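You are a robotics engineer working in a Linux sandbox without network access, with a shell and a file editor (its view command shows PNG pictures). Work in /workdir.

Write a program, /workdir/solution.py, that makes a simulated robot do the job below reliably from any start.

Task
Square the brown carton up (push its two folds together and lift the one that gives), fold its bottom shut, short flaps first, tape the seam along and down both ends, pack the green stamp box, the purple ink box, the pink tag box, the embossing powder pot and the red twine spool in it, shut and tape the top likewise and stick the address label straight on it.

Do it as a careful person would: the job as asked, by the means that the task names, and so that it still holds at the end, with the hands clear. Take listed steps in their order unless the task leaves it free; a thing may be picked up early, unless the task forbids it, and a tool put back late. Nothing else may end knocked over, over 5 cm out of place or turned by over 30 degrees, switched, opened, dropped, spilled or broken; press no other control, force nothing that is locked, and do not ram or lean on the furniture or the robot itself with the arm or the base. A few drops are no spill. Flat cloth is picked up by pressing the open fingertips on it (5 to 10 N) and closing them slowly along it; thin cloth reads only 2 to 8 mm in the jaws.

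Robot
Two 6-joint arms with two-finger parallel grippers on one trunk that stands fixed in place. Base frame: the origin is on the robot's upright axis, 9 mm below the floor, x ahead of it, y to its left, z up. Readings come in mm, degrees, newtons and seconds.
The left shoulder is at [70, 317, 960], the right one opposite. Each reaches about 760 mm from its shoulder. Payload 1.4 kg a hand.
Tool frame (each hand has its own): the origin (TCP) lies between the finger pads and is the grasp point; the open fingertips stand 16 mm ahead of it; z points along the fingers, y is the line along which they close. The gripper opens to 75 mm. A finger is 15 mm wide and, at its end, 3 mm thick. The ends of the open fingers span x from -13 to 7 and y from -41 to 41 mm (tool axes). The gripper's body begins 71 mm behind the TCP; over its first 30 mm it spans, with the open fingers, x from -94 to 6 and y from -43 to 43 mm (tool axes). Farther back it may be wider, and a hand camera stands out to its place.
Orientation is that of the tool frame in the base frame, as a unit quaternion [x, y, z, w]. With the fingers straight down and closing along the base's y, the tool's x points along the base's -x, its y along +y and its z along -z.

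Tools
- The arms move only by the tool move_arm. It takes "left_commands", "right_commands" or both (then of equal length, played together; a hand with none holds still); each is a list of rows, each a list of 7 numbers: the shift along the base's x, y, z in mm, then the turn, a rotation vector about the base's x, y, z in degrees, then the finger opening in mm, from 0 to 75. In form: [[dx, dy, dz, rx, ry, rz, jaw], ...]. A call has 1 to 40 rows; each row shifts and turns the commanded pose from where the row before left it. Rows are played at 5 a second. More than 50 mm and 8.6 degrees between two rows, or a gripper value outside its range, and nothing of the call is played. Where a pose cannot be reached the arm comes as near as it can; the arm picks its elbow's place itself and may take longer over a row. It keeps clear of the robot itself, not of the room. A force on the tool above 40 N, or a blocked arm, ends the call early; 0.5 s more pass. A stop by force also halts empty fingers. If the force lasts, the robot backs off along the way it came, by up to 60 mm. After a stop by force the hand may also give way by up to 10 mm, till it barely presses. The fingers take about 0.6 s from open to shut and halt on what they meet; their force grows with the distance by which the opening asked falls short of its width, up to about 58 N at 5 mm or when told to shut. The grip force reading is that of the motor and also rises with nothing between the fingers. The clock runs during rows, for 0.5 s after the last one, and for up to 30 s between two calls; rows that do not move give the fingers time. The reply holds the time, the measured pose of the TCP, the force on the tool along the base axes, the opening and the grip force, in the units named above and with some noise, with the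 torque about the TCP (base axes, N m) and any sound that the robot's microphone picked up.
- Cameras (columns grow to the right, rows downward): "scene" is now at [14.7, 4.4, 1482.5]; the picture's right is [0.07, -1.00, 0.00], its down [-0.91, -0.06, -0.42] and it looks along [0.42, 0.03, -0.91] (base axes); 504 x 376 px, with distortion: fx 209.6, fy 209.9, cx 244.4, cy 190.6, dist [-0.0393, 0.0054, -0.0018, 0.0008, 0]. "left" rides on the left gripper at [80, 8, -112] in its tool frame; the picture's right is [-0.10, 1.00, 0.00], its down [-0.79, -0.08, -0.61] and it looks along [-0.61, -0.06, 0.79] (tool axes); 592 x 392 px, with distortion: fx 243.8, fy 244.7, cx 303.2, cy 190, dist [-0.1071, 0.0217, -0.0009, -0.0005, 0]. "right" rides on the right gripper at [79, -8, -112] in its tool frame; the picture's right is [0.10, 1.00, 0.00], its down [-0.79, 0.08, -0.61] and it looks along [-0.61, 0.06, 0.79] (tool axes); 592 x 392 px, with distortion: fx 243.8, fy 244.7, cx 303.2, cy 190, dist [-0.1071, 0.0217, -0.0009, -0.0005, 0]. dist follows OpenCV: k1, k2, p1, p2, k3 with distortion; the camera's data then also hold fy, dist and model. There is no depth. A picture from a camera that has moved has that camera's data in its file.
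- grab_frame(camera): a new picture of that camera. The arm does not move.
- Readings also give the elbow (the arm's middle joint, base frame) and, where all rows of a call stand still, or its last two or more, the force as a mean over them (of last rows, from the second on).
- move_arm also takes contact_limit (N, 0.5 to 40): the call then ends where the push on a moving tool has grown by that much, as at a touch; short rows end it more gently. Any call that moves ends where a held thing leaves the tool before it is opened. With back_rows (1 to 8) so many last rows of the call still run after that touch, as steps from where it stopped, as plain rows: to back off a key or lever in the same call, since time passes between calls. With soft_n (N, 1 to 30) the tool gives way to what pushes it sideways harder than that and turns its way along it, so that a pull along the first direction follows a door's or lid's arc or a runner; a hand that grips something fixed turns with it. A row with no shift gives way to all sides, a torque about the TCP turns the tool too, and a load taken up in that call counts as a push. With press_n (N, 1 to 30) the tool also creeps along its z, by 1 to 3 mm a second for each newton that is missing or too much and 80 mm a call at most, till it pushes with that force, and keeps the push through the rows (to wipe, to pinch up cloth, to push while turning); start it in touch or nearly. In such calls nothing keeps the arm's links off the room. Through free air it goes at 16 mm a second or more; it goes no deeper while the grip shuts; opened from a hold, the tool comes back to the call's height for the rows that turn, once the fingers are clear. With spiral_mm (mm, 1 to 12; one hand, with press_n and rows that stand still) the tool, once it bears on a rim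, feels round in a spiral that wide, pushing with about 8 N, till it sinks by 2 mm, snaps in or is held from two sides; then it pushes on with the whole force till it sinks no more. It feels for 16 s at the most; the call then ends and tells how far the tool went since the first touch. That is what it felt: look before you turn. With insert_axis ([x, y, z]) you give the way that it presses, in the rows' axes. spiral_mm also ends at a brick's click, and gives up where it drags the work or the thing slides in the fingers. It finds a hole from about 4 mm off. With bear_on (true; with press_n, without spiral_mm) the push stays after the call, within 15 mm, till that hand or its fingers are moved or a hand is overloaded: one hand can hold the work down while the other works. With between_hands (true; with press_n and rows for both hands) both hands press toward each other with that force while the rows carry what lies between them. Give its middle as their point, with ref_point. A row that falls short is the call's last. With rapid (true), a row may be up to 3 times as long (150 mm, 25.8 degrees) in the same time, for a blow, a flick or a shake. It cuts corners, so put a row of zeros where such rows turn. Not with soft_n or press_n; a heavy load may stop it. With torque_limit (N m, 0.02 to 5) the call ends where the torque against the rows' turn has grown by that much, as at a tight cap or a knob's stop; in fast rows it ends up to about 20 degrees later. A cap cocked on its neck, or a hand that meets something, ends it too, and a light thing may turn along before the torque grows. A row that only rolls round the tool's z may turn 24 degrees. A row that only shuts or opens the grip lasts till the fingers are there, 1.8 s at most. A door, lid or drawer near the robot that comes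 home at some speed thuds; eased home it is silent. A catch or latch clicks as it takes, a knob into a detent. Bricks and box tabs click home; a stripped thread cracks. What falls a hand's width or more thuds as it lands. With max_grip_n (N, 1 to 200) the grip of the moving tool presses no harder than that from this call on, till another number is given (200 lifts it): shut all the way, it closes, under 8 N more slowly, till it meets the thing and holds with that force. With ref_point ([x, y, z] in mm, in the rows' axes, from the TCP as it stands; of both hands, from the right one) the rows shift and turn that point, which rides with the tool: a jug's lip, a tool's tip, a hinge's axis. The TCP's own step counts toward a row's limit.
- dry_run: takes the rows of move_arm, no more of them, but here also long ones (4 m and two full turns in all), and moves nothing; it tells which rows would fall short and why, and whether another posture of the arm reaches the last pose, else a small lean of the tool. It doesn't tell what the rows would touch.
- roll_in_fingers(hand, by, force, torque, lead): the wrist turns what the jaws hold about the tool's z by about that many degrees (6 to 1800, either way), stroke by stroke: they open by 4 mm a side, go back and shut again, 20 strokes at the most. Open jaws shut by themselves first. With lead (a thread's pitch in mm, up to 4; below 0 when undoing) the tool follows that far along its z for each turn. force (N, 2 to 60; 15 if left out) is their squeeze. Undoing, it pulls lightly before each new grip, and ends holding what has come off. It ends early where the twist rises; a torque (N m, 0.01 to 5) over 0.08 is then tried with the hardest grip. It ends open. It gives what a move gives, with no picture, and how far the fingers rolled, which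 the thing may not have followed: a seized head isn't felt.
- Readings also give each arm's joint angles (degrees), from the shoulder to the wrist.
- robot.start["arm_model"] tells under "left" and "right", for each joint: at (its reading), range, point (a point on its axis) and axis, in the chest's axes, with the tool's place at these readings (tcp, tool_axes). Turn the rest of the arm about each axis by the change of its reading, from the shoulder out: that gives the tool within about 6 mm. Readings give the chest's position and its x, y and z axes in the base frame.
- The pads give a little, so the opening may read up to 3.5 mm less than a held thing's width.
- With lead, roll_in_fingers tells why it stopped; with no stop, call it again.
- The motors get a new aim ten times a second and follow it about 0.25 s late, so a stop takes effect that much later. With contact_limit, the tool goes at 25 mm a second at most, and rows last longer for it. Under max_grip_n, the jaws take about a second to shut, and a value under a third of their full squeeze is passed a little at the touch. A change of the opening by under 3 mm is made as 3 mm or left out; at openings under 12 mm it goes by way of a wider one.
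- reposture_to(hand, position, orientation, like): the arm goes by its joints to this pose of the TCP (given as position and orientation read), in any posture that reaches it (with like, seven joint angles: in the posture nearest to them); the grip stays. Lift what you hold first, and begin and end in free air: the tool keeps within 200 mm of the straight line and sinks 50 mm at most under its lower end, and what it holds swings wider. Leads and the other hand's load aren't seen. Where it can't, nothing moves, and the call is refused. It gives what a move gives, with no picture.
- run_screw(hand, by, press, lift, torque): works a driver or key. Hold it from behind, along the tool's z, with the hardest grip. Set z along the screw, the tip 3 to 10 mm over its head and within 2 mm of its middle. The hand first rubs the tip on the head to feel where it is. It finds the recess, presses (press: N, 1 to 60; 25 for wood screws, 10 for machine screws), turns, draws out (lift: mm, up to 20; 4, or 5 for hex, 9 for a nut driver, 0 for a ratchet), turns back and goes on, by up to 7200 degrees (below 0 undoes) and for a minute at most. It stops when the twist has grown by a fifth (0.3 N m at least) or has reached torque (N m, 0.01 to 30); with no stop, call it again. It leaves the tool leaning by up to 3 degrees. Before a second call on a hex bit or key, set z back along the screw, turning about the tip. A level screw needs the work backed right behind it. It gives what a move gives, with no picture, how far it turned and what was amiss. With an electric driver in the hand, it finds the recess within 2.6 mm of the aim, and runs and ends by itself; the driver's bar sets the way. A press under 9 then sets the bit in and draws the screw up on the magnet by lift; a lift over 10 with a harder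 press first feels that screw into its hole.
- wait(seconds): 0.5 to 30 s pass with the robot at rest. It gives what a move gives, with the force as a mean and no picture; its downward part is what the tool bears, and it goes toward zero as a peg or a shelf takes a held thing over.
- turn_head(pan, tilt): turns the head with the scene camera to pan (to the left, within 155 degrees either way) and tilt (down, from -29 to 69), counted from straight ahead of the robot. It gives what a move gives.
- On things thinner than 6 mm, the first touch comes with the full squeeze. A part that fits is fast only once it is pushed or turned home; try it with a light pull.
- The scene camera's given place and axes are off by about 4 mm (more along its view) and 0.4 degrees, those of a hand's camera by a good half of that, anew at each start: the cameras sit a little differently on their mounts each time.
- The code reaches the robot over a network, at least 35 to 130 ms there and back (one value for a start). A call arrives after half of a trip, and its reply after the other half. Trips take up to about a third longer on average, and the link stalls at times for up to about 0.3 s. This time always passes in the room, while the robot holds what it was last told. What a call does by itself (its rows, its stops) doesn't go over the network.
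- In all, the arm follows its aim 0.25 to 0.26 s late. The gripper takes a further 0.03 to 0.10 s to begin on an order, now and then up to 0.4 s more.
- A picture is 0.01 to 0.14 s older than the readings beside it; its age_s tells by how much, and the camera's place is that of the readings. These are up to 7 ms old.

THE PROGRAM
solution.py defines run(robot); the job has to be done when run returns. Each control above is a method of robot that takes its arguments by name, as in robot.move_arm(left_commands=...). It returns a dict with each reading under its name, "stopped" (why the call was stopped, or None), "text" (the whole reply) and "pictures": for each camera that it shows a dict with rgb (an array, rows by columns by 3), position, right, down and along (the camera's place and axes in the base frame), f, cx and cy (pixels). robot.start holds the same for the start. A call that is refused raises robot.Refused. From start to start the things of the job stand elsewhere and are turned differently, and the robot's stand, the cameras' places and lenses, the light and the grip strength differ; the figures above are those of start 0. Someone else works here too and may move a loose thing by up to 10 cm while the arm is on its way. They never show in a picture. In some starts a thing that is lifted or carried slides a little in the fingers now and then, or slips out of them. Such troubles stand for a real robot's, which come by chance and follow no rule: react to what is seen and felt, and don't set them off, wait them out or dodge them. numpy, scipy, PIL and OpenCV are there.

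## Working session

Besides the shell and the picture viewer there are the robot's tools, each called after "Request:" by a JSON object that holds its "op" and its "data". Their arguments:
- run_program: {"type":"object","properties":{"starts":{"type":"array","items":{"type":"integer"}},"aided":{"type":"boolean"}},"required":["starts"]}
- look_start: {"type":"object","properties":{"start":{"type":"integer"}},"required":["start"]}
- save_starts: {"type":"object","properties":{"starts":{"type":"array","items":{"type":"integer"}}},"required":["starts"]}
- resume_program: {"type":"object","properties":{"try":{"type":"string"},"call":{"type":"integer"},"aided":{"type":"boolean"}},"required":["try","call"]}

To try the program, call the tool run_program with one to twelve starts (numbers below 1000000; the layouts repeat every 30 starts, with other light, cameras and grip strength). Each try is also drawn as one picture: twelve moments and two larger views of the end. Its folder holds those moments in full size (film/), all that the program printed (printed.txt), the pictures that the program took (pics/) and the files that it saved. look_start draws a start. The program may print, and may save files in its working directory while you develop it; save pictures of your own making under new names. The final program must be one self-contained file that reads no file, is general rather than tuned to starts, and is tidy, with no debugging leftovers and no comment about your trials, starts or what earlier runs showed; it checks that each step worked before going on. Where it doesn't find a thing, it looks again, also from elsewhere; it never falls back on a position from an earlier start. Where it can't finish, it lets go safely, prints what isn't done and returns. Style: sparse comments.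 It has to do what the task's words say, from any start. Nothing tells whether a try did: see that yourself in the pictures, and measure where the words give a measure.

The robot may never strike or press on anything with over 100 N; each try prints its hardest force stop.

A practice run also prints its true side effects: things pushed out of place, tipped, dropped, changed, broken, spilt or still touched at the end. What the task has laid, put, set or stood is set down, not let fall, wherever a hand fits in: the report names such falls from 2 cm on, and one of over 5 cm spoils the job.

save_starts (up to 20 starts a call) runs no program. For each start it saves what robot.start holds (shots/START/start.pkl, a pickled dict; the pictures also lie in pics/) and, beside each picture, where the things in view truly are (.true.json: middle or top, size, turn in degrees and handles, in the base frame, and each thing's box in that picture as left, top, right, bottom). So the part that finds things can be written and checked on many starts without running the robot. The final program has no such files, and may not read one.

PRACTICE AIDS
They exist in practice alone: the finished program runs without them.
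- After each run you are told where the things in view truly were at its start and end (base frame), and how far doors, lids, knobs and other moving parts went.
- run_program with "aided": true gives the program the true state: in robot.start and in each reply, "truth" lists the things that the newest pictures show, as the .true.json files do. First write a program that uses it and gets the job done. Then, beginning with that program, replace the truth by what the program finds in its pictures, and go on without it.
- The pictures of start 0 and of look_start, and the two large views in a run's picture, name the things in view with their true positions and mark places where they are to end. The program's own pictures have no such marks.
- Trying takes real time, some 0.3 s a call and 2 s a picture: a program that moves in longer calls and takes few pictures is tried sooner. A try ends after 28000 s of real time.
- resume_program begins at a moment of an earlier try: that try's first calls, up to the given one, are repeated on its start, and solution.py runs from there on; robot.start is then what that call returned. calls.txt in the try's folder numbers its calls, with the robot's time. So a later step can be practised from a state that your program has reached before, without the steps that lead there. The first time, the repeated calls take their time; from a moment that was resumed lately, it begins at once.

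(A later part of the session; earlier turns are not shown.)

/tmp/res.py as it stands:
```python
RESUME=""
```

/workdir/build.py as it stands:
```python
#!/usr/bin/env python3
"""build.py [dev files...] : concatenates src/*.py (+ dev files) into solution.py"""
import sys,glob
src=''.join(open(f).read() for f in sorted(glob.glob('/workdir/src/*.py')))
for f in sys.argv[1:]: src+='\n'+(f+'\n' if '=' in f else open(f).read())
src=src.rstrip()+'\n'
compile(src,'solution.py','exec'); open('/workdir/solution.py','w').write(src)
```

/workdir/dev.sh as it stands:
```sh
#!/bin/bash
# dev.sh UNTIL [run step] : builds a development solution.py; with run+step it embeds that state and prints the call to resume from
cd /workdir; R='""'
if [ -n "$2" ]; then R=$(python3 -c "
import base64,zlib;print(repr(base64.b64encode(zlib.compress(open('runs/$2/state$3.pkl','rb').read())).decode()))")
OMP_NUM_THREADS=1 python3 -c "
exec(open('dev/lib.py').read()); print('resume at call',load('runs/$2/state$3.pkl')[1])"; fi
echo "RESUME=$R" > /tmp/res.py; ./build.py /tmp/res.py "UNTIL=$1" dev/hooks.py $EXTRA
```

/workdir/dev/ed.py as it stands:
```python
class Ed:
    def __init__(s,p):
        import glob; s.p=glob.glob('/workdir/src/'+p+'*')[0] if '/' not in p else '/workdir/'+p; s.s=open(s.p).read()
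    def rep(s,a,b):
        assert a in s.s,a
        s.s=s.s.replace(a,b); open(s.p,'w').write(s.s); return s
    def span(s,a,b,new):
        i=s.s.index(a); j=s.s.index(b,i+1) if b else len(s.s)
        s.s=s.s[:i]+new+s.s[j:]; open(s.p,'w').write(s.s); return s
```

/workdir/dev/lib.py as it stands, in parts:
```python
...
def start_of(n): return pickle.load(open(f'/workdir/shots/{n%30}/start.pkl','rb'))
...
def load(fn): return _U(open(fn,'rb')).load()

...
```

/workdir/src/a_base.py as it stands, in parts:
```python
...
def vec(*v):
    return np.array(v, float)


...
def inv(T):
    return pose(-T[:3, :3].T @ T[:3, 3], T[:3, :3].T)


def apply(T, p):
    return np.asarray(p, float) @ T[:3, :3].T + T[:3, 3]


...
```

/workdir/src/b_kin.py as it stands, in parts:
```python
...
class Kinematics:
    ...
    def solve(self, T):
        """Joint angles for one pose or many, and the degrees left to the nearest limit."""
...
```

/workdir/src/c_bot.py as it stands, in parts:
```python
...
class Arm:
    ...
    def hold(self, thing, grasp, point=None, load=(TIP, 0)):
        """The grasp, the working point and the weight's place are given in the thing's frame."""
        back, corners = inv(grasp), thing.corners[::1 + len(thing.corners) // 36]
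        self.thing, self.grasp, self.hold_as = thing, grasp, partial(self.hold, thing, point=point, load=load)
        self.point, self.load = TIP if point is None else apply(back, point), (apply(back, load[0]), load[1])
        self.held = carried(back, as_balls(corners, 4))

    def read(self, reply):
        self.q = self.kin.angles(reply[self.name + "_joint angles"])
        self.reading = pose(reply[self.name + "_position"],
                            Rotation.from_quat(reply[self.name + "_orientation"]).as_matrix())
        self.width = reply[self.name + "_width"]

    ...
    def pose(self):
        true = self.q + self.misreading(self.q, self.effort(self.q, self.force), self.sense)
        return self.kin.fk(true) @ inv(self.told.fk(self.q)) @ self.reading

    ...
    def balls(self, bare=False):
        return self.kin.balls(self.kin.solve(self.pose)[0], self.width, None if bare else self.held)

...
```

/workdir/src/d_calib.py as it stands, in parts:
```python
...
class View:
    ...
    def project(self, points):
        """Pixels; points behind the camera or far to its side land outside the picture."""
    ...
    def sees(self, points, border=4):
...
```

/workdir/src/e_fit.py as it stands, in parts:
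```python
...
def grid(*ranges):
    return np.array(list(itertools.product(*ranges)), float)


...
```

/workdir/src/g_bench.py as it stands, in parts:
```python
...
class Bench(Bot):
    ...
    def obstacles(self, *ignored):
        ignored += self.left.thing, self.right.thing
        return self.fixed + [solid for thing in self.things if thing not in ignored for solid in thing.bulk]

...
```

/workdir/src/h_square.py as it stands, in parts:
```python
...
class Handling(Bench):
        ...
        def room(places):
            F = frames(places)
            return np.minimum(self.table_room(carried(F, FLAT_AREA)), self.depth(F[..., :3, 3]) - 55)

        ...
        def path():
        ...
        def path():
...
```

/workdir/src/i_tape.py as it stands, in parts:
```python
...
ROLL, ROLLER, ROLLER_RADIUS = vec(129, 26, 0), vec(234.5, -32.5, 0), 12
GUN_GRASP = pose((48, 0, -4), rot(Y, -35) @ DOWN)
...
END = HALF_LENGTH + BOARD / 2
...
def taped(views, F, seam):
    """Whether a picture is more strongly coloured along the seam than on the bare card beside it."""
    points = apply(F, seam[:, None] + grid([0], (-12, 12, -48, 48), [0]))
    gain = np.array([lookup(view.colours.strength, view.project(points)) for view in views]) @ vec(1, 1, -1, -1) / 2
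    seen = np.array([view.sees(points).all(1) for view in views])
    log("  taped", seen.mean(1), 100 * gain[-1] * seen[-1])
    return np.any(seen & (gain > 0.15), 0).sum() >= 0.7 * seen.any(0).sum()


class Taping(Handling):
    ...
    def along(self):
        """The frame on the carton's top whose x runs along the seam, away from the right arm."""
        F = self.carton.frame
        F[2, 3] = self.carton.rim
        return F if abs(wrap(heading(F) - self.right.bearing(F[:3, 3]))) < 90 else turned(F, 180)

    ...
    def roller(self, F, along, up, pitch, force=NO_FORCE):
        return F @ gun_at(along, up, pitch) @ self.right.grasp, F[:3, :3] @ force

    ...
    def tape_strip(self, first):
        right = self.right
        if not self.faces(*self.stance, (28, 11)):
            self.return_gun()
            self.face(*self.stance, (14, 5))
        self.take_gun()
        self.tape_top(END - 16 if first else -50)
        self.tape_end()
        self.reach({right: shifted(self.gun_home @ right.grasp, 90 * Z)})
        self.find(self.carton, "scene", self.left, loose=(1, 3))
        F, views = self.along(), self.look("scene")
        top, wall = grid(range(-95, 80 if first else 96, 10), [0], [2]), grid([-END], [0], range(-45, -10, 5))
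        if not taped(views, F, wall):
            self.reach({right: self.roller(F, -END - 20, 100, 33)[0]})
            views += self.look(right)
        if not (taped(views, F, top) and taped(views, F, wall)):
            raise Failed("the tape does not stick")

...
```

```bash
cd /workdir && cat src/d_calib.py src/e_fit.py; ls runs | tail -12; ls runs/075*47*
```

```text
# ---------------------------------------------------------------- self-calibration

HAND_CAMERA_ERROR = vec(2, 2, 3, 0.2, 0.2, 0.2)
HEAD_CAMERA_ERROR = vec(3, 3, 5, 0.4, 0.4, 0.4)
JOINT_ERROR = vec(0.4, 0.4, 0.4, 2.5, 2, 2.2)
STAND_ERROR = vec(10, 4, 3, 0.5, 0.5, 0.01)


def camera_pose(picture):
    R = np.column_stack([picture["right"], picture["down"], picture["along"]])
    return pose(picture["position"], Rotation.from_matrix(R).as_matrix())


class View:
    """A picture, with the camera's place and the part of it that the robot hides."""

    def __init__(self, bot, name, picture):
        self.rgb, self.dist = picture["rgb"], np.array(picture["dist"], float)
        self.K = np.array([[picture["f"], 0, picture["cx"]], [0, picture["fy"], picture["cy"]], [0, 0, 1]])
        self.told = camera_pose(picture)
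        self.bot, self.arm = bot, getattr(bot, name, None)
        if self.arm:
            self.q = self.arm.told.solve(self.told @ inv(self.arm.camera))[0]
            self.seat = inv(self.arm.told.fk(self.q)) @ self.told
            self.sense, self.effort = self.arm.sense, self.arm.effort(self.q, self.arm.force)
        self.place()
        self.balls = np.vstack([arm.balls(bare=True) for arm in bot.arms])

    def place(self, scatter=0):
        arm = self.arm
        if arm:
            self.true_q = self.q + arm.misreading(self.q, self.effort, self.sense) + scatter
            self.pose = arm.kin.fk(self.true_q) @ self.seat @ arm.mount
        else:
            self.pose = self.told @ self.bot.mount
        self.eye = self.pose[:3, 3]

    def project(self, points):
        """Pixels; points behind the camera or far to its side land outside the picture."""
        c = (points - self.eye) @ self.pose[:3, :3]
        depth = np.maximum(c[..., 2], norm(c[..., :2]) / 2.2)
        x, y = c[..., 0] / depth, c[..., 1] / depth
        k1, k2, p1, p2, k3 = self.dist
        r2 = x * x + y * y
        k = 1 + r2 * (k1 + r2 * (k2 + r2 * k3)) + 2 * (p1 * y + p2 * x)
        return np.stack([x * k + p2 * r2, y * k + p1 * r2], -1) * self.K.diagonal()[:2] + self.K[:2, 2]

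    def straighten(self, pixels):
        pixels = np.array(pixels, float).reshape(-1, 1, 2)
        return cv2.undistortPointsIter(pixels, self.K, self.dist, None, None, (3, 30, 1e-8))[:, 0]

    def rays(self, pixels):
        xy = self.straighten(pixels)
        rays = np.c_[xy, np.ones(len(xy))] @ self.pose[:3, :3].T
        return rays / norm(rays)[:, None]

    def on_level(self, pixels, z):
        rays = self.rays(pixels)
        return self.eye + rays * (z - self.eye[2]) / np.minimum(rays[:, 2:], -1e-3)

    @cached_property
    def colours(self):
        return Colours(self.rgb)

    @cached_property
    def clear(self):
        height, width = self.rgb.shape[:2]
        free = self.sees(self.eye + 1500 * self.rays(grid(range(2, height, 4), range(2, width, 4))[:, ::-1]))
        return cv2.resize(np.uint8(free).reshape(len(range(2, height, 4)), -1), (width, height)) > 0

    def sees(self, points, border=4):
        pixels = self.project(points)
        inside = ((pixels > border) & (pixels < np.array(self.rgb.shape[1::-1]) - 1 - border)).all(-1)
        rays, centres = points - self.eye, self.balls[:, :3] - self.eye
        length = norm(rays)[..., None]
        along = rays / length @ centres.T
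        hidden = (dot(centres, centres) - along ** 2 < (self.balls[:, 3] + 1) ** 2) & (along < length - 8) & (along > 45)
        return inside & ~hidden.any(-1)


def features(view):
    sift = cv2.SIFT_create(nfeatures=1300, contrastThreshold=0.018, enable_precise_upscale=True)
    keys, marks = sift.detectAndCompute(cv2.cvtColor(view.rgb, cv2.COLOR_RGB2GRAY), None)
    if len(keys) < 10:
        return np.zeros((0, 2)), np.zeros((0, 128))
    pixels = [key.pt for key in keys]
    free = view.sees(view.eye + 1500 * view.rays(pixels))
    return view.straighten(pixels)[free], np.sqrt(marks / marks.sum(1, keepdims=True))[free]


def sightings(views):
    """Rows of (landmark, view, x, y) for the features that three views or more share."""
    found = [features(view) for view in views]
    spots = np.vstack([np.c_[np.full(len(xy), i), xy] for i, (xy, _) in enumerate(found)])
    spots, ids = np.unique(spots, axis=0, return_inverse=True)
    ids = np.split(ids.ravel(), np.cumsum([len(xy) for xy, _ in found]))
    links = []
    for i, j in itertools.combinations(range(len(views)), 2):
        if min(len(ids[i]), len(ids[j])) < 12 or norm(views[i].eye - views[j].eye) < 40:
            continue
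        distance = 1 - found[i][1] @ found[j][1].T
        best, nearest = distance.argmin(1), np.partition(distance, 1, axis=1)
        a = np.flatnonzero((distance.argmin(0)[best] == np.arange(len(best))) & (nearest[:, 0] < 0.66 * nearest[:, 1]))
        if len(a) >= 12:
            _, fits = cv2.findEssentialMat(found[i][0][a], found[j][0][best[a]], np.eye(3), cv2.USAC_MAGSAC, 0.999, 0.005)
            if fits is not None and fits.sum() >= 11:
                links.append(np.c_[ids[i][a], ids[j][best[a]]][fits[:, 0] > 0])
    if not links:
        raise Failed("the cameras see nothing in common")
    links = np.vstack(links).T
    group = connected_components(coo_matrix((np.ones(links.shape[1]), tuple(links)), (len(spots),) * 2))[1]
    size = np.bincount(group)
    distinct = np.bincount(np.unique(np.c_[group, spots[:, 0]], axis=0)[:, 0].astype(int))
    keep = ((size >= 3) & (size == distinct))[group]
    return np.unique(group[keep], return_inverse=True)[1], spots[keep, 0].astype(int), spots[keep, 1:]


def summed(index, values, count):
    total = np.zeros((count,) + values.shape[1:])
    np.add.at(total, index, values)
    return total


def apply_errors(bot, views, errors):
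    """Sets the errors in the robot's model; gives each camera's pose and how it moves with them."""
    rows, owners = errors.reshape(-1, 6), (*bot.arms, bot)
    for owner, error in zip(owners, rows):
        owner.mount = pose(error[:3], from_rotvec(error[3:]))
    for arm, offset, stand in zip(bot.arms, rows[3:5], rows[5:7]):
        arm.offset, arm.kin.base, arm.kin.stand = offset, arm.told.base + stand[:3], from_rotvec(stand[3:])
    slopes = np.zeros((len(views), len(rows), 6, 6))
    for i, view in enumerate(views):
        view.place(rows[7 + i])
        owner = owners.index(view.arm or bot)
        slopes[i, owner] = np.kron(np.eye(2), view.pose[:3, :3])
        if view.arm:
            _, points, dirs, _ = view.arm.kin.chain(view.true_q)
            slopes[i, [3 + owner, 7 + i]] = np.c_[np.radians(np.cross(dirs, view.eye - points)), dirs].T
            slopes[i, 5 + owner] = np.eye(6)
            slopes[i, 5 + owner, :3, 3:] = np.radians(np.cross(np.eye(3), view.eye - points[0])).T
    return np.array([view.pose for view in views]), slopes.transpose(0, 2, 1, 3).reshape(6 * len(views), -1)


def calibrate(bot, views):
    """Bundle adjustment of the joints' and the camera mounts' errors."""
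    mark, seen_by, xy = sightings(views)
    marks, count, focal = mark.max() + 1, len(views), 245
    spread = np.r_[HAND_CAMERA_ERROR, HAND_CAMERA_ERROR, HEAD_CAMERA_ERROR, JOINT_ERROR, JOINT_ERROR,
                   STAND_ERROR, STAND_ERROR, [0.06] * (6 * count)]
    errors = np.zeros(len(spread))
    T = apply_errors(bot, views, errors)[0][seen_by]
    rays = np.einsum("nij,nj->ni", T[:, :3, :3], np.c_[xy, np.ones(len(xy))])
    rays /= norm(rays)[:, None]
    across = 1.001 * np.eye(3) - rays[:, :, None] * rays[:, None]
    points = np.linalg.solve(summed(mark, across, marks),
                             summed(mark, across @ (T[:, :3, 3] + 500 * rays)[..., None], marks))[..., 0]
    for step in range(18):
        T, slopes = apply_errors(bot, views, errors)
        R, reach = T[seen_by, :3, :3], points[mark] - T[seen_by, :3, 3]
        c = np.einsum("nji,nj->ni", R, reach)
        depth = np.maximum(c[:, 2:], 30)
        miss = focal * (c[:, :2] / depth - xy)
        scale = max(0.6, 20 * 0.7 ** step)
        weight = 2 * (c[:, 2] > 30) / (scale ** 2 + dot(miss, miss))
        by_point = (focal / depth)[:, None] * np.swapaxes(R[:, :, :2] - R[:, :, 2:] * (c[:, :2] / depth)[:, None], 1, 2)
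        J = np.concatenate([by_point, -by_point, np.radians(np.cross(by_point, reach[:, None])), miss[..., None]], 2)
        H = weight[:, None, None] * np.swapaxes(J, 1, 2) @ J
        of_point, of_view = summed(mark, H[:, :3], marks), summed(seen_by, H[:, 3:9], count)
        V = np.linalg.inv(of_point[:, :, :3] * (1 + 1e-4 * np.eye(3)) + 1e-6 * np.eye(3))
        W, WV = np.zeros((2, count, 6, marks, 3))
        W[seen_by, :, mark], WV[seen_by, :, mark] = H[:, 3:9, :3], H[:, 3:9, :3] @ V[mark]
        W, WV = W.reshape(6 * count, -1), WV.reshape(6 * count, -1)
        reduced = block_diag(*of_view[:, :, 3:9]) - WV @ W.T
        pull = of_view[:, :, 9].ravel() - WV @ of_point[:, :, 9].ravel()
        change = -np.linalg.solve(slopes.T @ reduced @ slopes + np.diag(spread ** -2), slopes.T @ pull + errors / spread ** 2)
        errors = errors + change
        points -= np.einsum("mij,mj->mi", V, of_point[:, :, 9] + (slopes @ change @ W).reshape(-1, 3))
    apply_errors(bot, views, errors)
    log("  sightings", np.sum(norm(miss) < 1.5), len(miss))
    if np.sum(norm(miss) < 1.5) < max(300, len(miss) / 2):
        raise Failed("the cameras do not agree with each other")


# ---------------------------------------------------------------- fitting shapes to pictures

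HUES = {"brown": (33, 20, 0.19), "amber": (37, 16, 0.72), "gold": (51, 9, 0.35), "red": (2, 15, 0.6),
        "green": (95, 32, 0.2), "purple": (-87, 24, 0.2), "pink": (-35, 22, 0.2)}
CUBE = np.array(list(itertools.product((-1, 1), repeat=3)), float)
DRUM = np.array([(*sincos(a), z) for a in range(0, 360, 12) for z in (-1, 1)])


def ramp(x, width):
    return np.clip(0.5 + x / width, 0, 1)


def grid(*ranges):
    return np.array(list(itertools.product(*ranges)), float)


def lookup(image, pixels, method=cv2.INTER_LINEAR):
    flat = np.float32(pixels).reshape(len(pixels), -1, 2)
    return cv2.remap(image, flat, None, method, borderMode=cv2.BORDER_REPLICATE).reshape(pixels.shape[:-1] + image.shape[2:])


class Colours(dict):
    """How much each pixel of a picture looks like a named colour, or any of several, from 0 to 1."""

    def __init__(self, rgb):
        self.log = np.log(cv2.GaussianBlur(np.float32(rgb), (0, 0), 0.7) + 4)
        red, green, blue = np.moveaxis(self.log, -1, 0)
        chroma, light = red - (green + blue) / 2 + 0.866j * (green - blue), self.log.mean(-1)
        grey = (abs(chroma - 0.05) < 0.25) & (light >= np.percentile(light, 40))
        if grey.any():
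            chroma -= np.median(chroma[grey].real) + 1j * np.median(chroma[grey].imag)
            light -= np.median(light[grey])
        self.hue, self.strength, self.light = np.angle(chroma, deg=True), abs(chroma), light

    def __missing__(self, name):
        if " " in name:
            image = np.max([self[part] for part in name.split()], 0)
        elif name == "wood":
            image = self["brown"] * ramp(self.light + 0.35, 0.9)
        elif name == "black":
            image = ramp(-1.1 - self.light, 0.6)
        elif name in HUES:
            hue, width, strength = HUES[name]
            image = ramp(width - abs(self.hue - hue), 10) * ramp(self.strength - strength, 0.14)
        else:
            shade = ramp(self.light + 0.05, 1.1) if name == "white" else ramp(-0.55 - self.light, 0.6)
            image = ramp(0.29 - self.strength, 0.15) * shade
        self[name] = np.float32(image)
        return self[name]


class Solid:
    def __init__(self, T, centre, size, colour="brown", form=CUBE):
        self.pose, self.half, self.colour, self.form = T @ pose(centre), vec(*size) / 2, colour, form
        self.corners = apply(self.pose, form * self.half)

    def entry(self, eye, points):
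        """How far along each line from the eye to a point the solid begins; infinite if it is missed."""
        back = inv(self.pose)
        half = self.half * (1 if self.form is CUBE else vec(0.85, 0.85, 1))
        origin, way = apply(back, eye), (points - eye) @ back[:3, :3].T + 1e-9
        near, far = ((-np.sign(way) * half - origin) / way).max(-1), ((np.sign(way) * half - origin) / way).min(-1)
        return np.where((near < far) & (far > 0), near, np.inf)

    def gap(self, balls):
        local = abs(apply(inv(self.pose), balls[..., :3]))
        if self.form is DRUM:
            local[..., 0], local[..., 1] = norm(local[..., :2]), 0
        outside = local - self.half
        return norm(np.maximum(outside, 0)) + np.minimum(outside.max(-1), 0) - balls[..., 3]


class Outline:
    """Points on the visible edges of some solids, and the edges that a picture has across each of them."""

    def __init__(self, view, solids, reach=None, only=None):
        self.view = view
        corners, rows, first = np.vstack([solid.corners for solid in solids]), [], 0
        local = (corners - view.eye) @ axes(corners.mean(0) - view.eye, X + Y)
        flat = np.float32(500 * local[:, :2] / np.maximum(local[:, 2:], 1))
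        for k, solid in enumerate(solids):
            hull = first + cv2.convexHull(flat[first:first + len(solid.corners)], returnPoints=False)[:, 0]
            first += len(solid.corners)
            for a, b in zip(hull, np.roll(hull, -1)) if solid.colour and only in (None, k) else ():
                n = round(norm(corners[a] - corners[b]) / np.clip(solid.half.max() / 10, 3, 7))
                rows += [(k, a, b, 2 * i + 1, 2 * n) for i in range(n)]
        owner, a, b, share, whole = np.array(rows, int).reshape(-1, 5).T
        edge = corners[b] - corners[a]
        points = corners[a] + edge * (share / whole)[:, None]
        outward = np.cross(edge, points - view.eye)
        outward /= norm(outward)[:, None]
        inner = np.zeros(len(points), bool)
        seen = view.sees(points) if reach else ~inner
        for k, solid in enumerate(solids):
            seen &= (owner == k) | (solid.entry(view.eye, points + 0.3 * outward) > 1)
            alike = np.array([other.colour == solid.colour for other in solids])[owner]
            inner |= alike & np.isfinite(solid.entry(view.eye, points + 6 * outward))
        self.ends, self.share = (a[seen], b[seen]), (share / whole)[seen, None]
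        self.outward, self.inner, self.owner, self.points = outward[seen], inner[seen], owner[seen], points[seen]
        if reach:
            self.pixel = norm(self.points - view.eye) / view.K[0, 0]
            self.offsets = np.linspace(-1, 1, 81) * (reach + 3 * self.pixel[:, None])
            self.strength = self.edges(solids, edge[seen] / norm(edge[seen])[:, None]) if seen.any() else self.offsets

    def edges(self, solids, along):
        view = self.view
        centre = view.project(self.points)[:, None]
        across, along = (view.project(self.points + way)[:, None] - centre for way in (self.outward, along))
        line = centre + self.offsets[..., None] * across
        across, along = across / norm(across)[..., None], along / norm(along)[..., None]
        steps = [side * lookup(view.colours.log, line + 0.7 * side * across + shift * along, cv2.INTER_CUBIC)
                 for side in (-1, 1) for shift in (-1.2, 0, 1.2)]
        contrast = norm(sum(steps)) / 3
        sharp = contrast * np.exp(lookup(view.colours.light, line))
        peak = np.pad((sharp[:, 1:-1] > sharp[:, :-2]) & (sharp[:, 1:-1] >= sharp[:, 2:]), ((0, 0), (1, 1)))
        likely = np.zeros(contrast.shape)
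        least = vec(*[0.5 if solid.colour == "wood" else 0.1 for solid in solids])[self.owner, None]
        for k in set(self.owner):
            own, image = self.owner == k, view.colours[solids[k].colour]
            likely[own] = lookup(image, (line - 2 * across)[own]) - lookup(image, (line + 2 * across)[own])
        likely = np.where(self.inner[:, None], 0.7 * (1 - abs(likely)), np.clip(1.5 * likely, least, 1))
        return peak * likely * contrast ** 2 / (contrast ** 2 + 0.1 ** 2)

    def shift(self, solids):
        corners = np.vstack([solid.corners for solid in solids])
        return dot((1 - self.share) * corners[self.ends[0]] + self.share * corners[self.ends[1]] - self.points, self.outward)

    def support(self, slack=1.5):
        return (self.strength * np.exp(-0.5 * (self.offsets / (slack + 0.6 * self.pixel[:, None])) ** 2)).max(1)


def refine(views, shape, guess, spread, slack=6):
    """The parameters near the guess with which the shape's edges lie on the pictures' edges."""
    guess, spread = vec(*guess), vec(*spread) + 1e-6
    values = guess.copy()
    for slacks in ((slack, slack, slack * 0.7, slack * 0.5), (slack * 0.5, slack * 0.35, slack * 0.25, 1), (1, 0.8, 0.8)):
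        solids = shape(values)
        outlines = [Outline(view, solids, 2.5 * slacks[0]) for view in views]
        nudged = [shape(values + 0.1 * step) for step in np.eye(len(values))]
        slopes = 10 * np.array([np.concatenate([o.shift(moved) for o in outlines]) for moved in nudged]).T
        offsets, strength, pixel = (np.concatenate([getattr(o, name) for o in outlines]) for name in ("offsets", "strength", "pixel"))
        change = 0 * values
        for wide in slacks:
            variance = wide ** 2 + (0.5 * pixel) ** 2
            pull = strength * np.exp(-0.5 * (offsets - (slopes @ change)[:, None]) ** 2 / variance[:, None])
            total = pull.sum(1)
            weighted = slopes.T * (0.2 * total / (total + 0.3) / variance)
            change = np.linalg.solve(weighted @ slopes + np.diag(spread ** -2),
                                     weighted @ (dot(pull, offsets) / (total + 1e-9)) + (guess - values) / spread ** 2)
        values = values + change
    return values


def agreement(views, solids):
    """The share of the solids' silhouette that the pictures confirm, as a geometric mean over their colours."""
    outlines = [Outline(view, solids, 4) for view in views]
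    support = np.concatenate([o.support()[~o.inner] for o in outlines])
    colours = np.array([solids[k].colour for o in outlines for k in o.owner[~o.inner]], str)
    shares = [support[colours == c].sum() / (np.sum(colours == c) + 6) for c in {solid.colour for solid in solids} if c]
    return np.prod(shares) ** (1 / len(shares))


class Thing:
    """Something whose place is kept as values (x, y, z, yaw and more) and found again in pictures."""

    def __init__(self, name, parts, values, step, period=180, need=0.4, toppled=()):
        self.name, self.values, self.step, self.need = name, vec(*values), step, need
        self.lies, self.lost = [(parts, period)] + [(shape, period or 360) for shape in toppled], False
        self.lay(0)

    def lay(self, lie):
        self.lie, (self.parts, self.period) = lie, self.lies[lie]
        self.spread = vec(10, 10, 3, 6 if self.period else 0)

    def shape(self, values):
        return self.parts(frame(*values[:4]))

    @property
    def frame(self):
        return frame(*self.values[:4])

    @property
    def solids(self):
        return self.shape(self.values)

    bulk = solids

    @property
    def corners(self):
        return np.vstack([solid.corners for solid in self.parts(np.eye(4))])

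    def moved(self, x, y, yaw):
        return self.values + np.pad([x, y, 0, yaw], (0, len(self.values) - 4))

    def contrast(self, view, solids, shifts):
        """For each shift, how much more the solids' colours show just inside their silhouette than just outside."""
        outline, shares = Outline(view, solids), []
        for colour in {solid.colour for solid in solids} - {None}:
            own = np.flatnonzero(np.array([solid.colour == colour for solid in solids])[outline.owner] & ~outline.inner)
            own = own[::1 + len(own) // 60]
            if len(own):
                image = np.where(view.clear, view.colours[colour], np.float32(np.nan))
                inside, outside = (lookup(image, view.project(shifts[:, None] + outline.points[own] + d * outline.outward[own]))
                                   for d in (-0.7 * self.step, 0.7 * self.step))
                shares.append(np.nan_to_num(inside * (1 - 0.7 * outside), nan=min(self.need - 0.05, 0.25)).mean(1))
        return np.prod(shares, 0) ** (1 / max(len(shares), 1))

    def candidates(self, views, reach, turn):
        steps = self.step * np.arange(-(reach // self.step), reach // self.step + 1)
        shifts = grid(steps, steps, [0])
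        radius = max(norm(solid.corners[:, :2] - self.values[:2]).max() for solid in self.solids)
        turn = min(turn, self.period / 2)
        yaws = np.linspace(-turn, turn, 1 + 2 * math.ceil(turn * radius / (90 * self.step)))
        scores = np.array([sum(self.contrast(view, self.shape(self.moved(0, 0, yaw)), shifts) for view in views) for yaw in yaws])
        yield self.values
        for _ in range(3):
            i, j = np.unravel_index(scores.argmax(), scores.shape)
            yield self.moved(*shifts[j, :2], yaws[i])
            scores[max(i - 1, 0):i + 2, norm(shifts - shifts[j]) < 1.5 * self.step] = -1

    def fit(self, views, reach=110, turn=40):
        """Looks for it near where it was; False, and nothing changed, if the pictures don't show it."""
        fits = [refine(views, self.shape, guess, self.spread, self.step / 2) for guess in self.candidates(views, reach, turn)]
        self.score, best = max((agreement(views, self.shape(values)), i) for i, values in enumerate(fits))
        if self.score > self.need:
            self.values = fits[best]
        return self.score > self.need

    def fit_anyhow(self, views, reach):
        """Looks for it turned any way and on any of its sides."""
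        before, found = (self.lie, self.values), {}
        for lie in range(len(self.lies)):
            self.lay(lie)
            self.values = before[1]
            if self.fit(views, reach, 180):
                found[self.score - 0.08 * bool(lie)] = lie, self.values
        self.score = max(found, default=0)
        lie, self.values = found.get(self.score, before)
        self.lay(lie)
        self.lost &= not found
        return bool(found)


073_start54
073_start55
073_start56
074_start54
075_start46
075_start47
075_start54
075_start56
075_start70
075_start72
075_start75
075_start84
calls.txt
f059_carton.jpg
f059_carton.pkl
f059_embossing.jpg
f059_embossing.pkl
f059_green.jpg
f059_green.pkl
f059_label.jpg
f059_label.pkl
f059_pink.jpg
f059_pink.pkl
f059_purple.jpg
f059_purple.pkl
f059_red.jpg
f059_red.pkl
f059_tape.jpg
f059_tape.pkl
f059_tray.jpg
f059_tray.pkl
f063_carton.jpg
f063_carton.pkl
f069_carton.jpg
f069_carton.pkl
f073_carton.jpg
f073_carton.pkl
f087_carton.jpg
f087_carton.pkl
f089_carton.jpg
f089_carton.pkl
f097_carton.jpg
f097_carton.pkl
f099_carton.jpg
f099_carton.pkl
f105_carton.jpg
f105_carton.pkl
f109_carton.jpg
f109_carton.pkl
f120_carton.jpg
f120_carton.pkl
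f126_carton.jpg
f126_carton.pkl
f128_carton.jpg
f128_carton.pkl
f133_carton.jpg
f133_carton.pkl
f135_carton.jpg
f135_carton.pkl
f140_carton.jpg
f140_carton.pkl
f143_tape.jpg
f143_tape.pkl
f153_carton.jpg
f153_carton.pkl
f164_carton.jpg
f164_carton.pkl
f173_carton.jpg
f173_carton.pkl
f185_carton.jpg
f185_carton.pkl
f190_carton.jpg
f190_carton.pkl
f192_carton.jpg
f192_carton.pkl
f197_carton.jpg
f197_carton.pkl
f199_carton.jpg
f199_carton.pkl
f204_carton.jpg
f204_carton.pkl
f207_tape.jpg
f207_tape.pkl
f217_carton.jpg
f217_carton.pkl
f226_carton.jpg
f226_carton.pkl
f235_carton.jpg
f235_carton.pkl
f247_carton.jpg
f247_carton.pkl
f252_carton.jpg
f252_carton.pkl
f254_carton.jpg
f254_carton.pkl
f259_carton.jpg
f259_carton.pkl
f261_carton.jpg
f261_carton.pkl
f269_carton.jpg
f269_carton.pkl
f271_carton.jpg
f271_carton.pkl
f279_carton.jpg
f279_carton.pkl
f281_carton.jpg
f281_carton.pkl
f286_carton.jpg
f286_carton.pkl
f288_carton.jpg
f288_carton.pkl
f294_carton.jpg
f294_carton.pkl
f296_carton.jpg
f296_carton.pkl
f302_carton.jpg
f302_carton.pkl
f304_purple.jpg
f304_purple.pkl
f313_carton.jpg
f313_carton.pkl
f319_purple.jpg
f319_purple.pkl
f321_pink.jpg
f321_pink.pkl
f330_carton.jpg
f330_carton.pkl
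f336_pink.jpg
f336_pink.pkl
f338_embossing.jpg
f338_embossing.pkl
f347_carton.jpg
f347_carton.pkl
f353_embossing.jpg
f353_embossing.pkl
f355_red.jpg
f355_red.pkl
f364_carton.jpg
f364_carton.pkl
f370_red.jpg
f370_red.pkl
f372_green.jpg
f372_green.pkl
f381_green.jpg
f381_green.pkl
f386_green.jpg
f386_green.pkl
f389_green.jpg
f389_green.pkl
f398_carton.jpg
f398_carton.pkl
f404_green.jpg
f404_green.pkl
f406_carton.jpg
f406_carton.pkl
f412_carton.jpg
f412_carton.pkl
f414_carton.jpg
f414_carton.pkl
f419_carton.jpg
f419_carton.pkl
f423_carton.jpg
f423_carton.pkl
f434_carton.jpg
f434_carton.pkl
f440_carton.jpg
f440_carton.pkl
f442_carton.jpg
f442_carton.pkl
f447_carton.jpg
f447_carton.pkl
f449_carton.jpg
f449_carton.pkl
f454_carton.jpg
f454_carton.pkl
f457_tape.jpg
f457_tape.pkl
f467_carton.jpg
f467_carton.pkl
f478_carton.jpg
f478_carton.pkl
f487_carton.jpg
f487_carton.pkl
f493_carton.jpg
f493_carton.pkl
f502_carton.jpg
f502_carton.pkl
f511_carton.jpg
f511_carton.pkl
f517_carton.jpg
f517_carton.pkl
f526_carton.jpg
f526_carton.pkl
f535_carton.jpg
f535_carton.pkl
f541_carton.jpg
f541_carton.pkl
f550_carton.jpg
f550_carton.pkl
f559_carton.jpg
f559_carton.pkl
film
film.png
g150.jpg
g150.pkl
g155.jpg
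g155.pkl
g165.jpg
g165.pkl
g177.jpg
g177.pkl
g214.jpg
g214.pkl
g219.jpg
g219.pkl
g227.jpg
g227.pkl
g239.jpg
g239.pkl
g464.jpg
g464.pkl
g469.jpg
g469.pkl
g479.jpg
g479.pkl
g495.jpg
g495.pkl
g503.jpg
g503.pkl
g519.jpg
g519.pkl
g527.jpg
g527.pkl
g543.jpg
g543.pkl
g551.jpg
g551.pkl
log.txt
pics
printed.txt
solution.py
state0.pkl
state1.pkl
state2.pkl
state3.pkl
state4.pkl
state5.pkl
state6.pkl
state7.pkl
state8.pkl
survey.pkl
```

```bash
cd /workdir && cat src/g_bench.py src/z_job.py; cat > dev/t70.py <<'EOF'
exec(open('/workdir/dev/lib.py').read())
def log(*a): pass
for d in sorted(glob.glob('runs/075_*'))+sorted(glob.glob('runs/073_*'))[:4]:
    f=[f for f in (d+'/state9.pkl',d+'/state4.pkl') if os.path.exists(f)]
    if not f: continue
    job=load(f[0])[0]; r=job.right
    r.hold(job.gun,GUN_GRASP,ROLLER,(vec(105,10,0),4)); F=job.along()
    wall=grid([-END],[0],range(-45,-10,5)); pts=apply(F, wall[:, None] + grid([0], (-12, 12, -48, 48), [0]))
    out=[]
    for at in (-END-20,100,33),(-END+10,130,25),(-END+30,130,25),(-END-10,110,20),(-END-20,130,33),(-END-20,150,33),(-END,130,33):
        T=job.roller(F,*at)[0]; q,m=r.kin.solve(T)
        v=object.__new__(View); p=start_of(0)['pictures']['right']
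        v.rgb,v.dist=p['rgb'],np.array(p['dist']); v.K=np.array([[p['f'],0,p['cx']],[0,p['fy'],p['cy']],[0,0,1]])
        v.pose=T@r.camera; v.eye=v.pose[:3,3]; v.balls=r.kin.balls(q,21)
        s=v.sees(pts).all(1); e=apply(inv(F),v.eye)
        out.append('%d/m%d/r%d/%s'%(s.sum(),m,r.room(q,job.obstacles(job.gun)+[job.top]),v.project(pts[3]).mean(0).astype(int)))
    print(d[-10:],*out)
print([apply(inv(F),(job.roller(F,*at)[0]@r.camera)[:3,3]) for at in [(-END-20,100,33),(-END+10,130,25),(-END-20,150,33)]])
EOF
OMP_NUM_THREADS=1 python3 dev/t70.py
```

```text
# ---------------------------------------------------------------- the bench

PARKED = 0, -12, 75, 80, 55, 60
SURVEY = [(0, -5, 130, 45, 55, -70), (0, 35, 80, 70, 50, -100), (20, -10, 135, -5, 15, -95), (20, 0, 80, 60, 20, -90),
          (15, 35, 45, 70, -20, -65), (40, 0, 110, 35, -45, -100), (20, 35, 95, 15, -30, -95), (45, 15, 140, -25, -50, -55),
          (20, 10, 95, 50, 0, 0), (0, -20, 115, 65, 0, 0), (0, 25, 50, 80, 40, 20), (35, 10, 60, 75, -10, 40),
          (25, 45, 60, 65, -25, 65), (30, -5, 140, -5, -15, 90), (15, 35, 100, -10, 25, 55), (5, 5, 145, -30, 40, 80),
          (10, 30, 80, 25, 50, 100), (5, -10, 120, 35, 55, 90)]
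ROBOT_BODY = [Solid(np.eye(4), (0, 0, 800), (304, 820, 150)), Solid(np.eye(4), (-20, 0, 1200), (130, 130, 800))]
FREE_DEPTH = 435


def table_edge(views, z, solids):
    """A frame on the table's front edge, with x pointing into the table; the edges of these solids don't count."""
    lines = grid(np.arange(170, 440, 4), np.arange(-25, 25.1, 0.5))
    (s, c), along, score = sincos(lines[:, 1:]), np.arange(-280, 420, 20), 0
    bands = [np.stack([lines[:, :1] + depth * c - along * s, depth * s + along * c, 0 * along * c + z], -1) for depth in (-5, 5, 16)]
    for view in views:
        image = np.float32(np.where(view.clear, view.colours.light - view.colours.strength, np.nan))
        outside, inside, farther = (lookup(image, view.project(band)) for band in bands)
        bare = np.min([solid.entry(view.eye, bands[1]) for solid in solids] + [ROBOT_BODY[0].entry(view.eye, bands[0] - 6 * X)], 0) > 1
        score += np.nan_to_num(bare * np.clip(inside - outside - abs(inside - farther), 0, 0.25)).mean(1)
    x, yaw = lines[score.argmax()]
    return frame(x, 0, z, yaw)


class Bench(Bot):
    """The robot with what it knows of the table and the things on it."""

    def __init__(self, robot):
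        super().__init__(robot)
        self.things, self.fixed, self.top = [], ROBOT_BODY, Solid(np.eye(4), (700, 0, 720), (1000, 2000, 200))

    @property
    def carton(self):
        return self.things[0]

    def look(self, *cameras):
        names = [getattr(camera, "name", camera) for camera in cameras or ("scene", *self.arms)]
        return [View(self, name, self.call("grab_frame", camera=name)["pictures"][name]) for name in names]

    def obstacles(self, *ignored):
        ignored += self.left.thing, self.right.thing
        return self.fixed + [solid for thing in self.things if thing not in ignored for solid in thing.bulk]

    def reach(self, goals, jaw=None):
        if not self.travel(goals, self.fixed + [self.top], self.obstacles()[len(self.fixed):], jaw):
            self.move({arm: [shifted(arm.goal, 40 * Z)] for arm in goals}, 10)
            if not self.travel(goals, self.fixed + [self.top], self.obstacles()[len(self.fixed):], jaw, 0.4):
                raise Failed("the arm was stopped on its way")

    def reach_both(self, goal_of, jaw=0):
        self.reach({arm: goal_of(arm) for arm in self.arms}, jaw)

    def park(self, *arms):
        self.reach({arm: arm.kin.fk(arm.mirrored(PARKED)) for arm in arms or self.arms})

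    def overlook(self, place):
        """A picture of a place from the nearer free hand, high above it."""
        arm = min((arm for arm in self.arms if not arm.thing), key=lambda arm: norm(arm.kin.base - place))
        out = rot(Z, arm.bearing(place)) @ X
        tip = vec(*(arm.kin.base + np.clip((place - arm.kin.base) @ out - 130, 230, 420) * out)[:2], self.table + 280)
        self.reach({arm: tip_at(tip, axes(place - 60 * out - tip, -out))}, 0)
        views = self.look(arm)
        self.park(arm)
        return views

    def search(self, *guesses):
        """The guess that fits best when the arms are out of the way; if none does, the head and a hand look from elsewhere."""
        self.both(lambda arm: [shifted(arm.goal, 70 * Z)], speed=20)
        self.park()
        small = guesses[0] in self.goods
        for pan in 0, 25, -25:
            views = self.overlook(guesses[0].values[:3] + 4 * pan * Y) if pan or small else []
            if not small:
                self.call("turn_head", pan=pan, tilt=55)
                views += self.look()
                self.call("turn_head", pan=0, tilt=55)
            found = [guess for guess in guesses if guess.fit_anyhow(views, (110 if small else 200) + 5 * abs(pan))]
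            if found:
                return max(found, key=lambda guess: guess.score)
        raise Failed(f"the {guesses[0].name} is not to be seen")

    def find(self, thing, *cameras, **options):
        if not thing.fit(self.look(*cameras), **options):
            self.search(thing)

    def approach(self, thing, hover, *cameras, jaw=0):
        """Brings the hands near a thing, and follows it if it turns out to lie elsewhere."""
        if thing.lost:
            self.search(thing)
        for _ in range(4):
            before = thing.frame
            self.reach(hover(), jaw)
            if not thing.fit(self.look(*cameras)):
                self.search(thing)
                self.reach(hover(), jaw)
            if norm((thing.frame - before)[:2, 3]) < 12 and norm(turn_between(before, thing.frame)) < 6:
                return
        raise Failed(f"the {thing.name} does not stay in place")

    def gauge(self, arm, *cameras, droop=2):
        """Measures how the held thing lies in the fingers; False if it isn't seen there."""
        def lie(slip):
            return T @ pose(slip[:3], from_rotvec(slip[3:])) @ inv(arm.grasp)

        def shape(slip):
            return arm.thing.parts(lie(slip))

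        views, T, fits = self.look(*cameras), arm.pose, {}
        for turn in sorted(range(-49, 50, 7), key=abs):
            slip = refine(views, shape, vec(0, 0, 0, 0, turn, 0), vec(5, 1, 5, droop, 5, 2), 7)
            fits[agreement(views, shape(slip))] = slip
            if len(fits) > 2 and max(fits) > 0.44:
                break
        log("  gauge", max(fits), fits[max(fits)]); snap(views, shape(fits[max(fits)]))
        if max(fits) > 0.33:
            arm.hold_as(inv(lie(fits[max(fits)])) @ T)
        return max(fits)

    def insist(self, action, *arguments):
        for last in False, False, False, True:
            try:
                return action(*arguments)
            except Failed as trouble:
                log("  TROUBLE", trouble)
                if last:
                    raise

    def depth(self, points):
        return apply(inv(self.edge), points[..., :3])[..., 0]

    def survey(self):
        self.call("turn_head", pan=0, tilt=55)
        views = []
        for posture in SURVEY:
            self.reach_both(lambda arm: arm.kin.fk(arm.mirrored(posture)))
            views += self.look(*self.arms)
        self.park()
        views += self.look()
        calibrate(self, views)
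        for arm in self.arms:
            arm.goal = arm.pose
            arm.track = arm.kin.solve(arm.goal)[0]
        self.take_stock(views)

    def take_stock(self, views):
        def best_for(thing, count):
            corners = np.vstack([solid.corners for solid in thing.solids])
            return sorted(views, key=lambda v: v.sees(corners) @ ((corners - v.eye)[:, 2] / norm(corners - v.eye) ** 2))[:count]

        def discover(thing, first, reach):
            if not thing.fit(first, reach, 180) and not thing.fit(best_for(thing, 6), reach + 80, 180):
                raise Failed(f"the {thing.name} is not to be seen")
            self.things.append(thing)
            return thing

        def measure(thing):
            thing.values = refine(best_for(thing, 8), thing.shape, thing.values, thing.spread + (0, 0, 8, 0), 5)

        scene, self.things = [view for view in views if not view.arm], []
        self.flat = flat = discover(Thing("carton", flat_shape, (460, 80, 740, -90), 14), scene, 300)
        flat.skew = 88
        measure(flat)
        if slit_darkness(best_for(flat, 8), flat.frame, 30) > slit_darkness(best_for(flat, 8), flat.frame, -30):
            flat.values[3] += 180
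        measure(flat)
        x, y, self.table = flat.values[:3]
        self.gun = discover(tape_gun((x - 80, y - 300, self.table + 29, 0)), scene, 220)
        self.feeder = discover(Thing("label feeder", feeder_shape, (x + 40, y - 460, self.table + 76, 0), 10), scene, 220)
        self.tray = discover(Thing("tray", tray_shape, (x, y + 350, self.table, 0), 12), scene, 240)
        on_tray, close = self.tray.values + (0, 0, 6, 0), scene + best_for(self.tray, 3)
        self.goods = [discover(thing, close, 150) for thing in goods(on_tray)]
        for thing in self.gun, self.feeder:
            measure(thing)
        self.fence(table_edge(scene + best_for(flat, 3), self.table, flat.solids + self.tray.solids))

    def fence(self, edge):
        """Keeps the arms off the table, its far part and whatever lies beyond the label feeder."""
        self.edge, side = edge, apply(inv(edge), self.feeder.values[:3])[1] - 160
        self.top = Solid(edge, (500, 0, -100), (1000, 3000, 200))
        self.fixed = ROBOT_BODY + [Solid(edge @ pose(FREE_DEPTH * X, rot(Y, 12)), (100, 0, 150), (200, 3000, 400)),
                                   Solid(edge, (0, side - 100, 0), (3000, 200, 3000))]


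class Job(Labelling):
    def steps(self):
        return [("look at the bench", partial(self.insist, self.survey)),
                ("square the carton up", self.square),
                ("stand it bottom up", partial(self.insist, self.stand_up)),
                ("fold its bottom shut", self.fold_flaps),
                ("tape its bottom", self.tape),
                ("turn it over", self.turn_over),
                ("pack the goods", self.pack),
                ("fold its top shut", self.fold_flaps),
                ("tape its top", self.tape),
                ("stick the label on", self.stick_label)]

    def let_go(self):
        """Puts back what the hands hold and takes them away."""
        def put_label():
            T = self.feeder.frame @ self.laying(*LAYING[-1])
            self.reach({right: shifted(T, 100 * Z)})
            self.go(right, T, speed=6)
            right.release()
            self.go(right, T, shifted(T, -50 * self.feeder.frame[:3, 0]), jaw=15, speed=6)

        left, right = self.arms
        actions = [lambda: self.both(lambda arm: [arm.pose, shifted(arm.pose, 50 * Z)], speed=10)]
        actions += [partial(self.put, self.origin)] if left.thing else []
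        actions += [self.put_gun if right.thing is self.gun else put_label] if right.thing else []
        for action in actions + [self.park]:
            try:
                action()
            except Failed as trouble:
                print(f"While letting go: {trouble}.")


def run(robot):
    job = Job(robot)
    steps = job.steps()
    for i, (_, step) in enumerate(steps):
        try:
            step()
        except Failed as trouble:
            job.let_go()
            print(f"Stopped because {trouble}. Not done: {'; '.join(words for words, _ in steps[i:])}.")
            return
    print("The carton is packed, taped and labelled.")
75_start46 2/m-3/r37/[210 232] 7/m-1/r37/[172 227] 7/m7/r54/[161 224] 7/m-7/r4/[185 228] 7/m-10/r38/[198 232] 7/m-15/r40/[191 232] 7/m-4/r52/[188 230]
75_start47 0/m-112/r46/[210 233] 0/m-113/r57/[172 227] 0/m-114/r61/[161 225] 0/m-104/r49/[185 228] 0/m-120/r50/[198 233] 0/m-125/r54/[191 233] 0/m-120/r54/[188 231]
75_start54 2/m16/r75/[210 232] 7/m12/r84/[172 227] 7/m13/r98/[161 225] 7/m9/r49/[185 228] 7/m14/r82/[198 232] 7/m9/r84/[191 232] 7/m16/r95/[188 231]
75_start56 0/m-80/r33/[209 232] 0/m-83/r43/[171 227] 0/m-83/r48/[160 225] 0/m-83/r35/[184 228] 0/m-88/r36/[198 232] 0/m-94/r39/[190 232] 0/m-89/r41/[188 231]
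75_start70 2/m18/r74/[210 232] 7/m17/r100/[172 227] 7/m18/r100/[161 225] 7/m14/r79/[185 228] 7/m18/r103/[198 232] 7/m18/r103/[191 232] 7/m19/r100/[188 230]
75_start72 2/m18/r74/[210 233] 7/m17/r100/[172 228] 7/m18/r100/[161 226] 7/m13/r73/[185 229] 7/m18/r102/[198 233] 7/m18/r105/[191 233] 7/m19/r100/[189 231]
75_start75 2/m15/r62/[210 233] 7/m11/r71/[172 228] 7/m12/r89/[161 225] 7/m9/r26/[185 229] 7/m13/r72/[198 233] 7/m9/r74/[191 233] 7/m15/r88/[188 231]
75_start84 2/m16/r74/[210 232] 7/m12/r80/[172 227] 7/m13/r95/[161 225] 7/m9/r42/[185 228] 7/m12/r81/[198 232] 7/m8/r84/[191 232] 7/m16/r94/[188 230]
73_start27 2/m-7/r37/[210 232] 7/m-6/r36/[172 227] 7/m0/r51/[161 225] 7/m-11/r8/[185 228] 7/m-14/r42/[198 232] 7/m-19/r49/[191 232] 7/m-9/r55/[188 231]
73_start42 2/m20/r83/[211 232] 7/m18/r110/[173 227] 7/m19/r110/[162 225] 7/m15/r81/[186 228] 7/m20/r108/[199 232] 7/m20/r108/[192 232] 7/m20/r110/[189 230]
73_start43 2/m16/r75/[210 233] 7/m13/r84/[172 228] 7/m13/r97/[161 225] 7/m9/r43/[185 229] 7/m16/r85/[198 233] 7/m16/r89/[191 233] 7/m16/r99/[188 231]
73_start47 0/m-113/r45/[210 233] 0/m-113/r56/[172 227] 0/m-114/r60/[161 225] 0/m-105/r49/[185 228] 0/m-120/r50/[198 233] 0/m-126/r53/[191 233] 0/m-121/r53/[188 231]
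[array([-380.8,  -42.4,  292.5]), array([-375.1,  -42.4,  285.5]), array([-380.8,  -42.4,  342.5])]
```

```bash
cd /workdir && python3 - <<'EOF'
exec(open('/workdir/dev/ed.py').read())
Ed('i_').rep("self.roller(F, -END - 20, 100, 33)[0]","self.roller(F, 30 - END, 130, 25)[0]").rep(">= 0.7 * seen.any(0).sum()",">= max(0.7 * seen.any(0).sum(), 3)")
EOF
./dev.sh 9; grep -h "taped" runs/075_*/log.txt runs/073_*/log.txt | awk '{print $4,$5}' | sort | uniq -c | sort -rn | head -20
```

```text
     13 [1 0]
      4 [1] [43.2
      4 1.00 [60.5
      2 [1] [64.2
      2 [1] [63.2
      2 [1] [62.4
      2 [1] [54.4
      2 [1] [53
      2 [1] [51.7
      2 [1] [49.5
      2 [1] [49
      2 [1] [46.9
      2 [1] [45.8
      2 [1] [43.3
      2 [1] [40.8
      2 [1] [39
      2 [1] [37
      2 [1] [29.5
      2 [1] [29.4
      2 [1] [28.8
```

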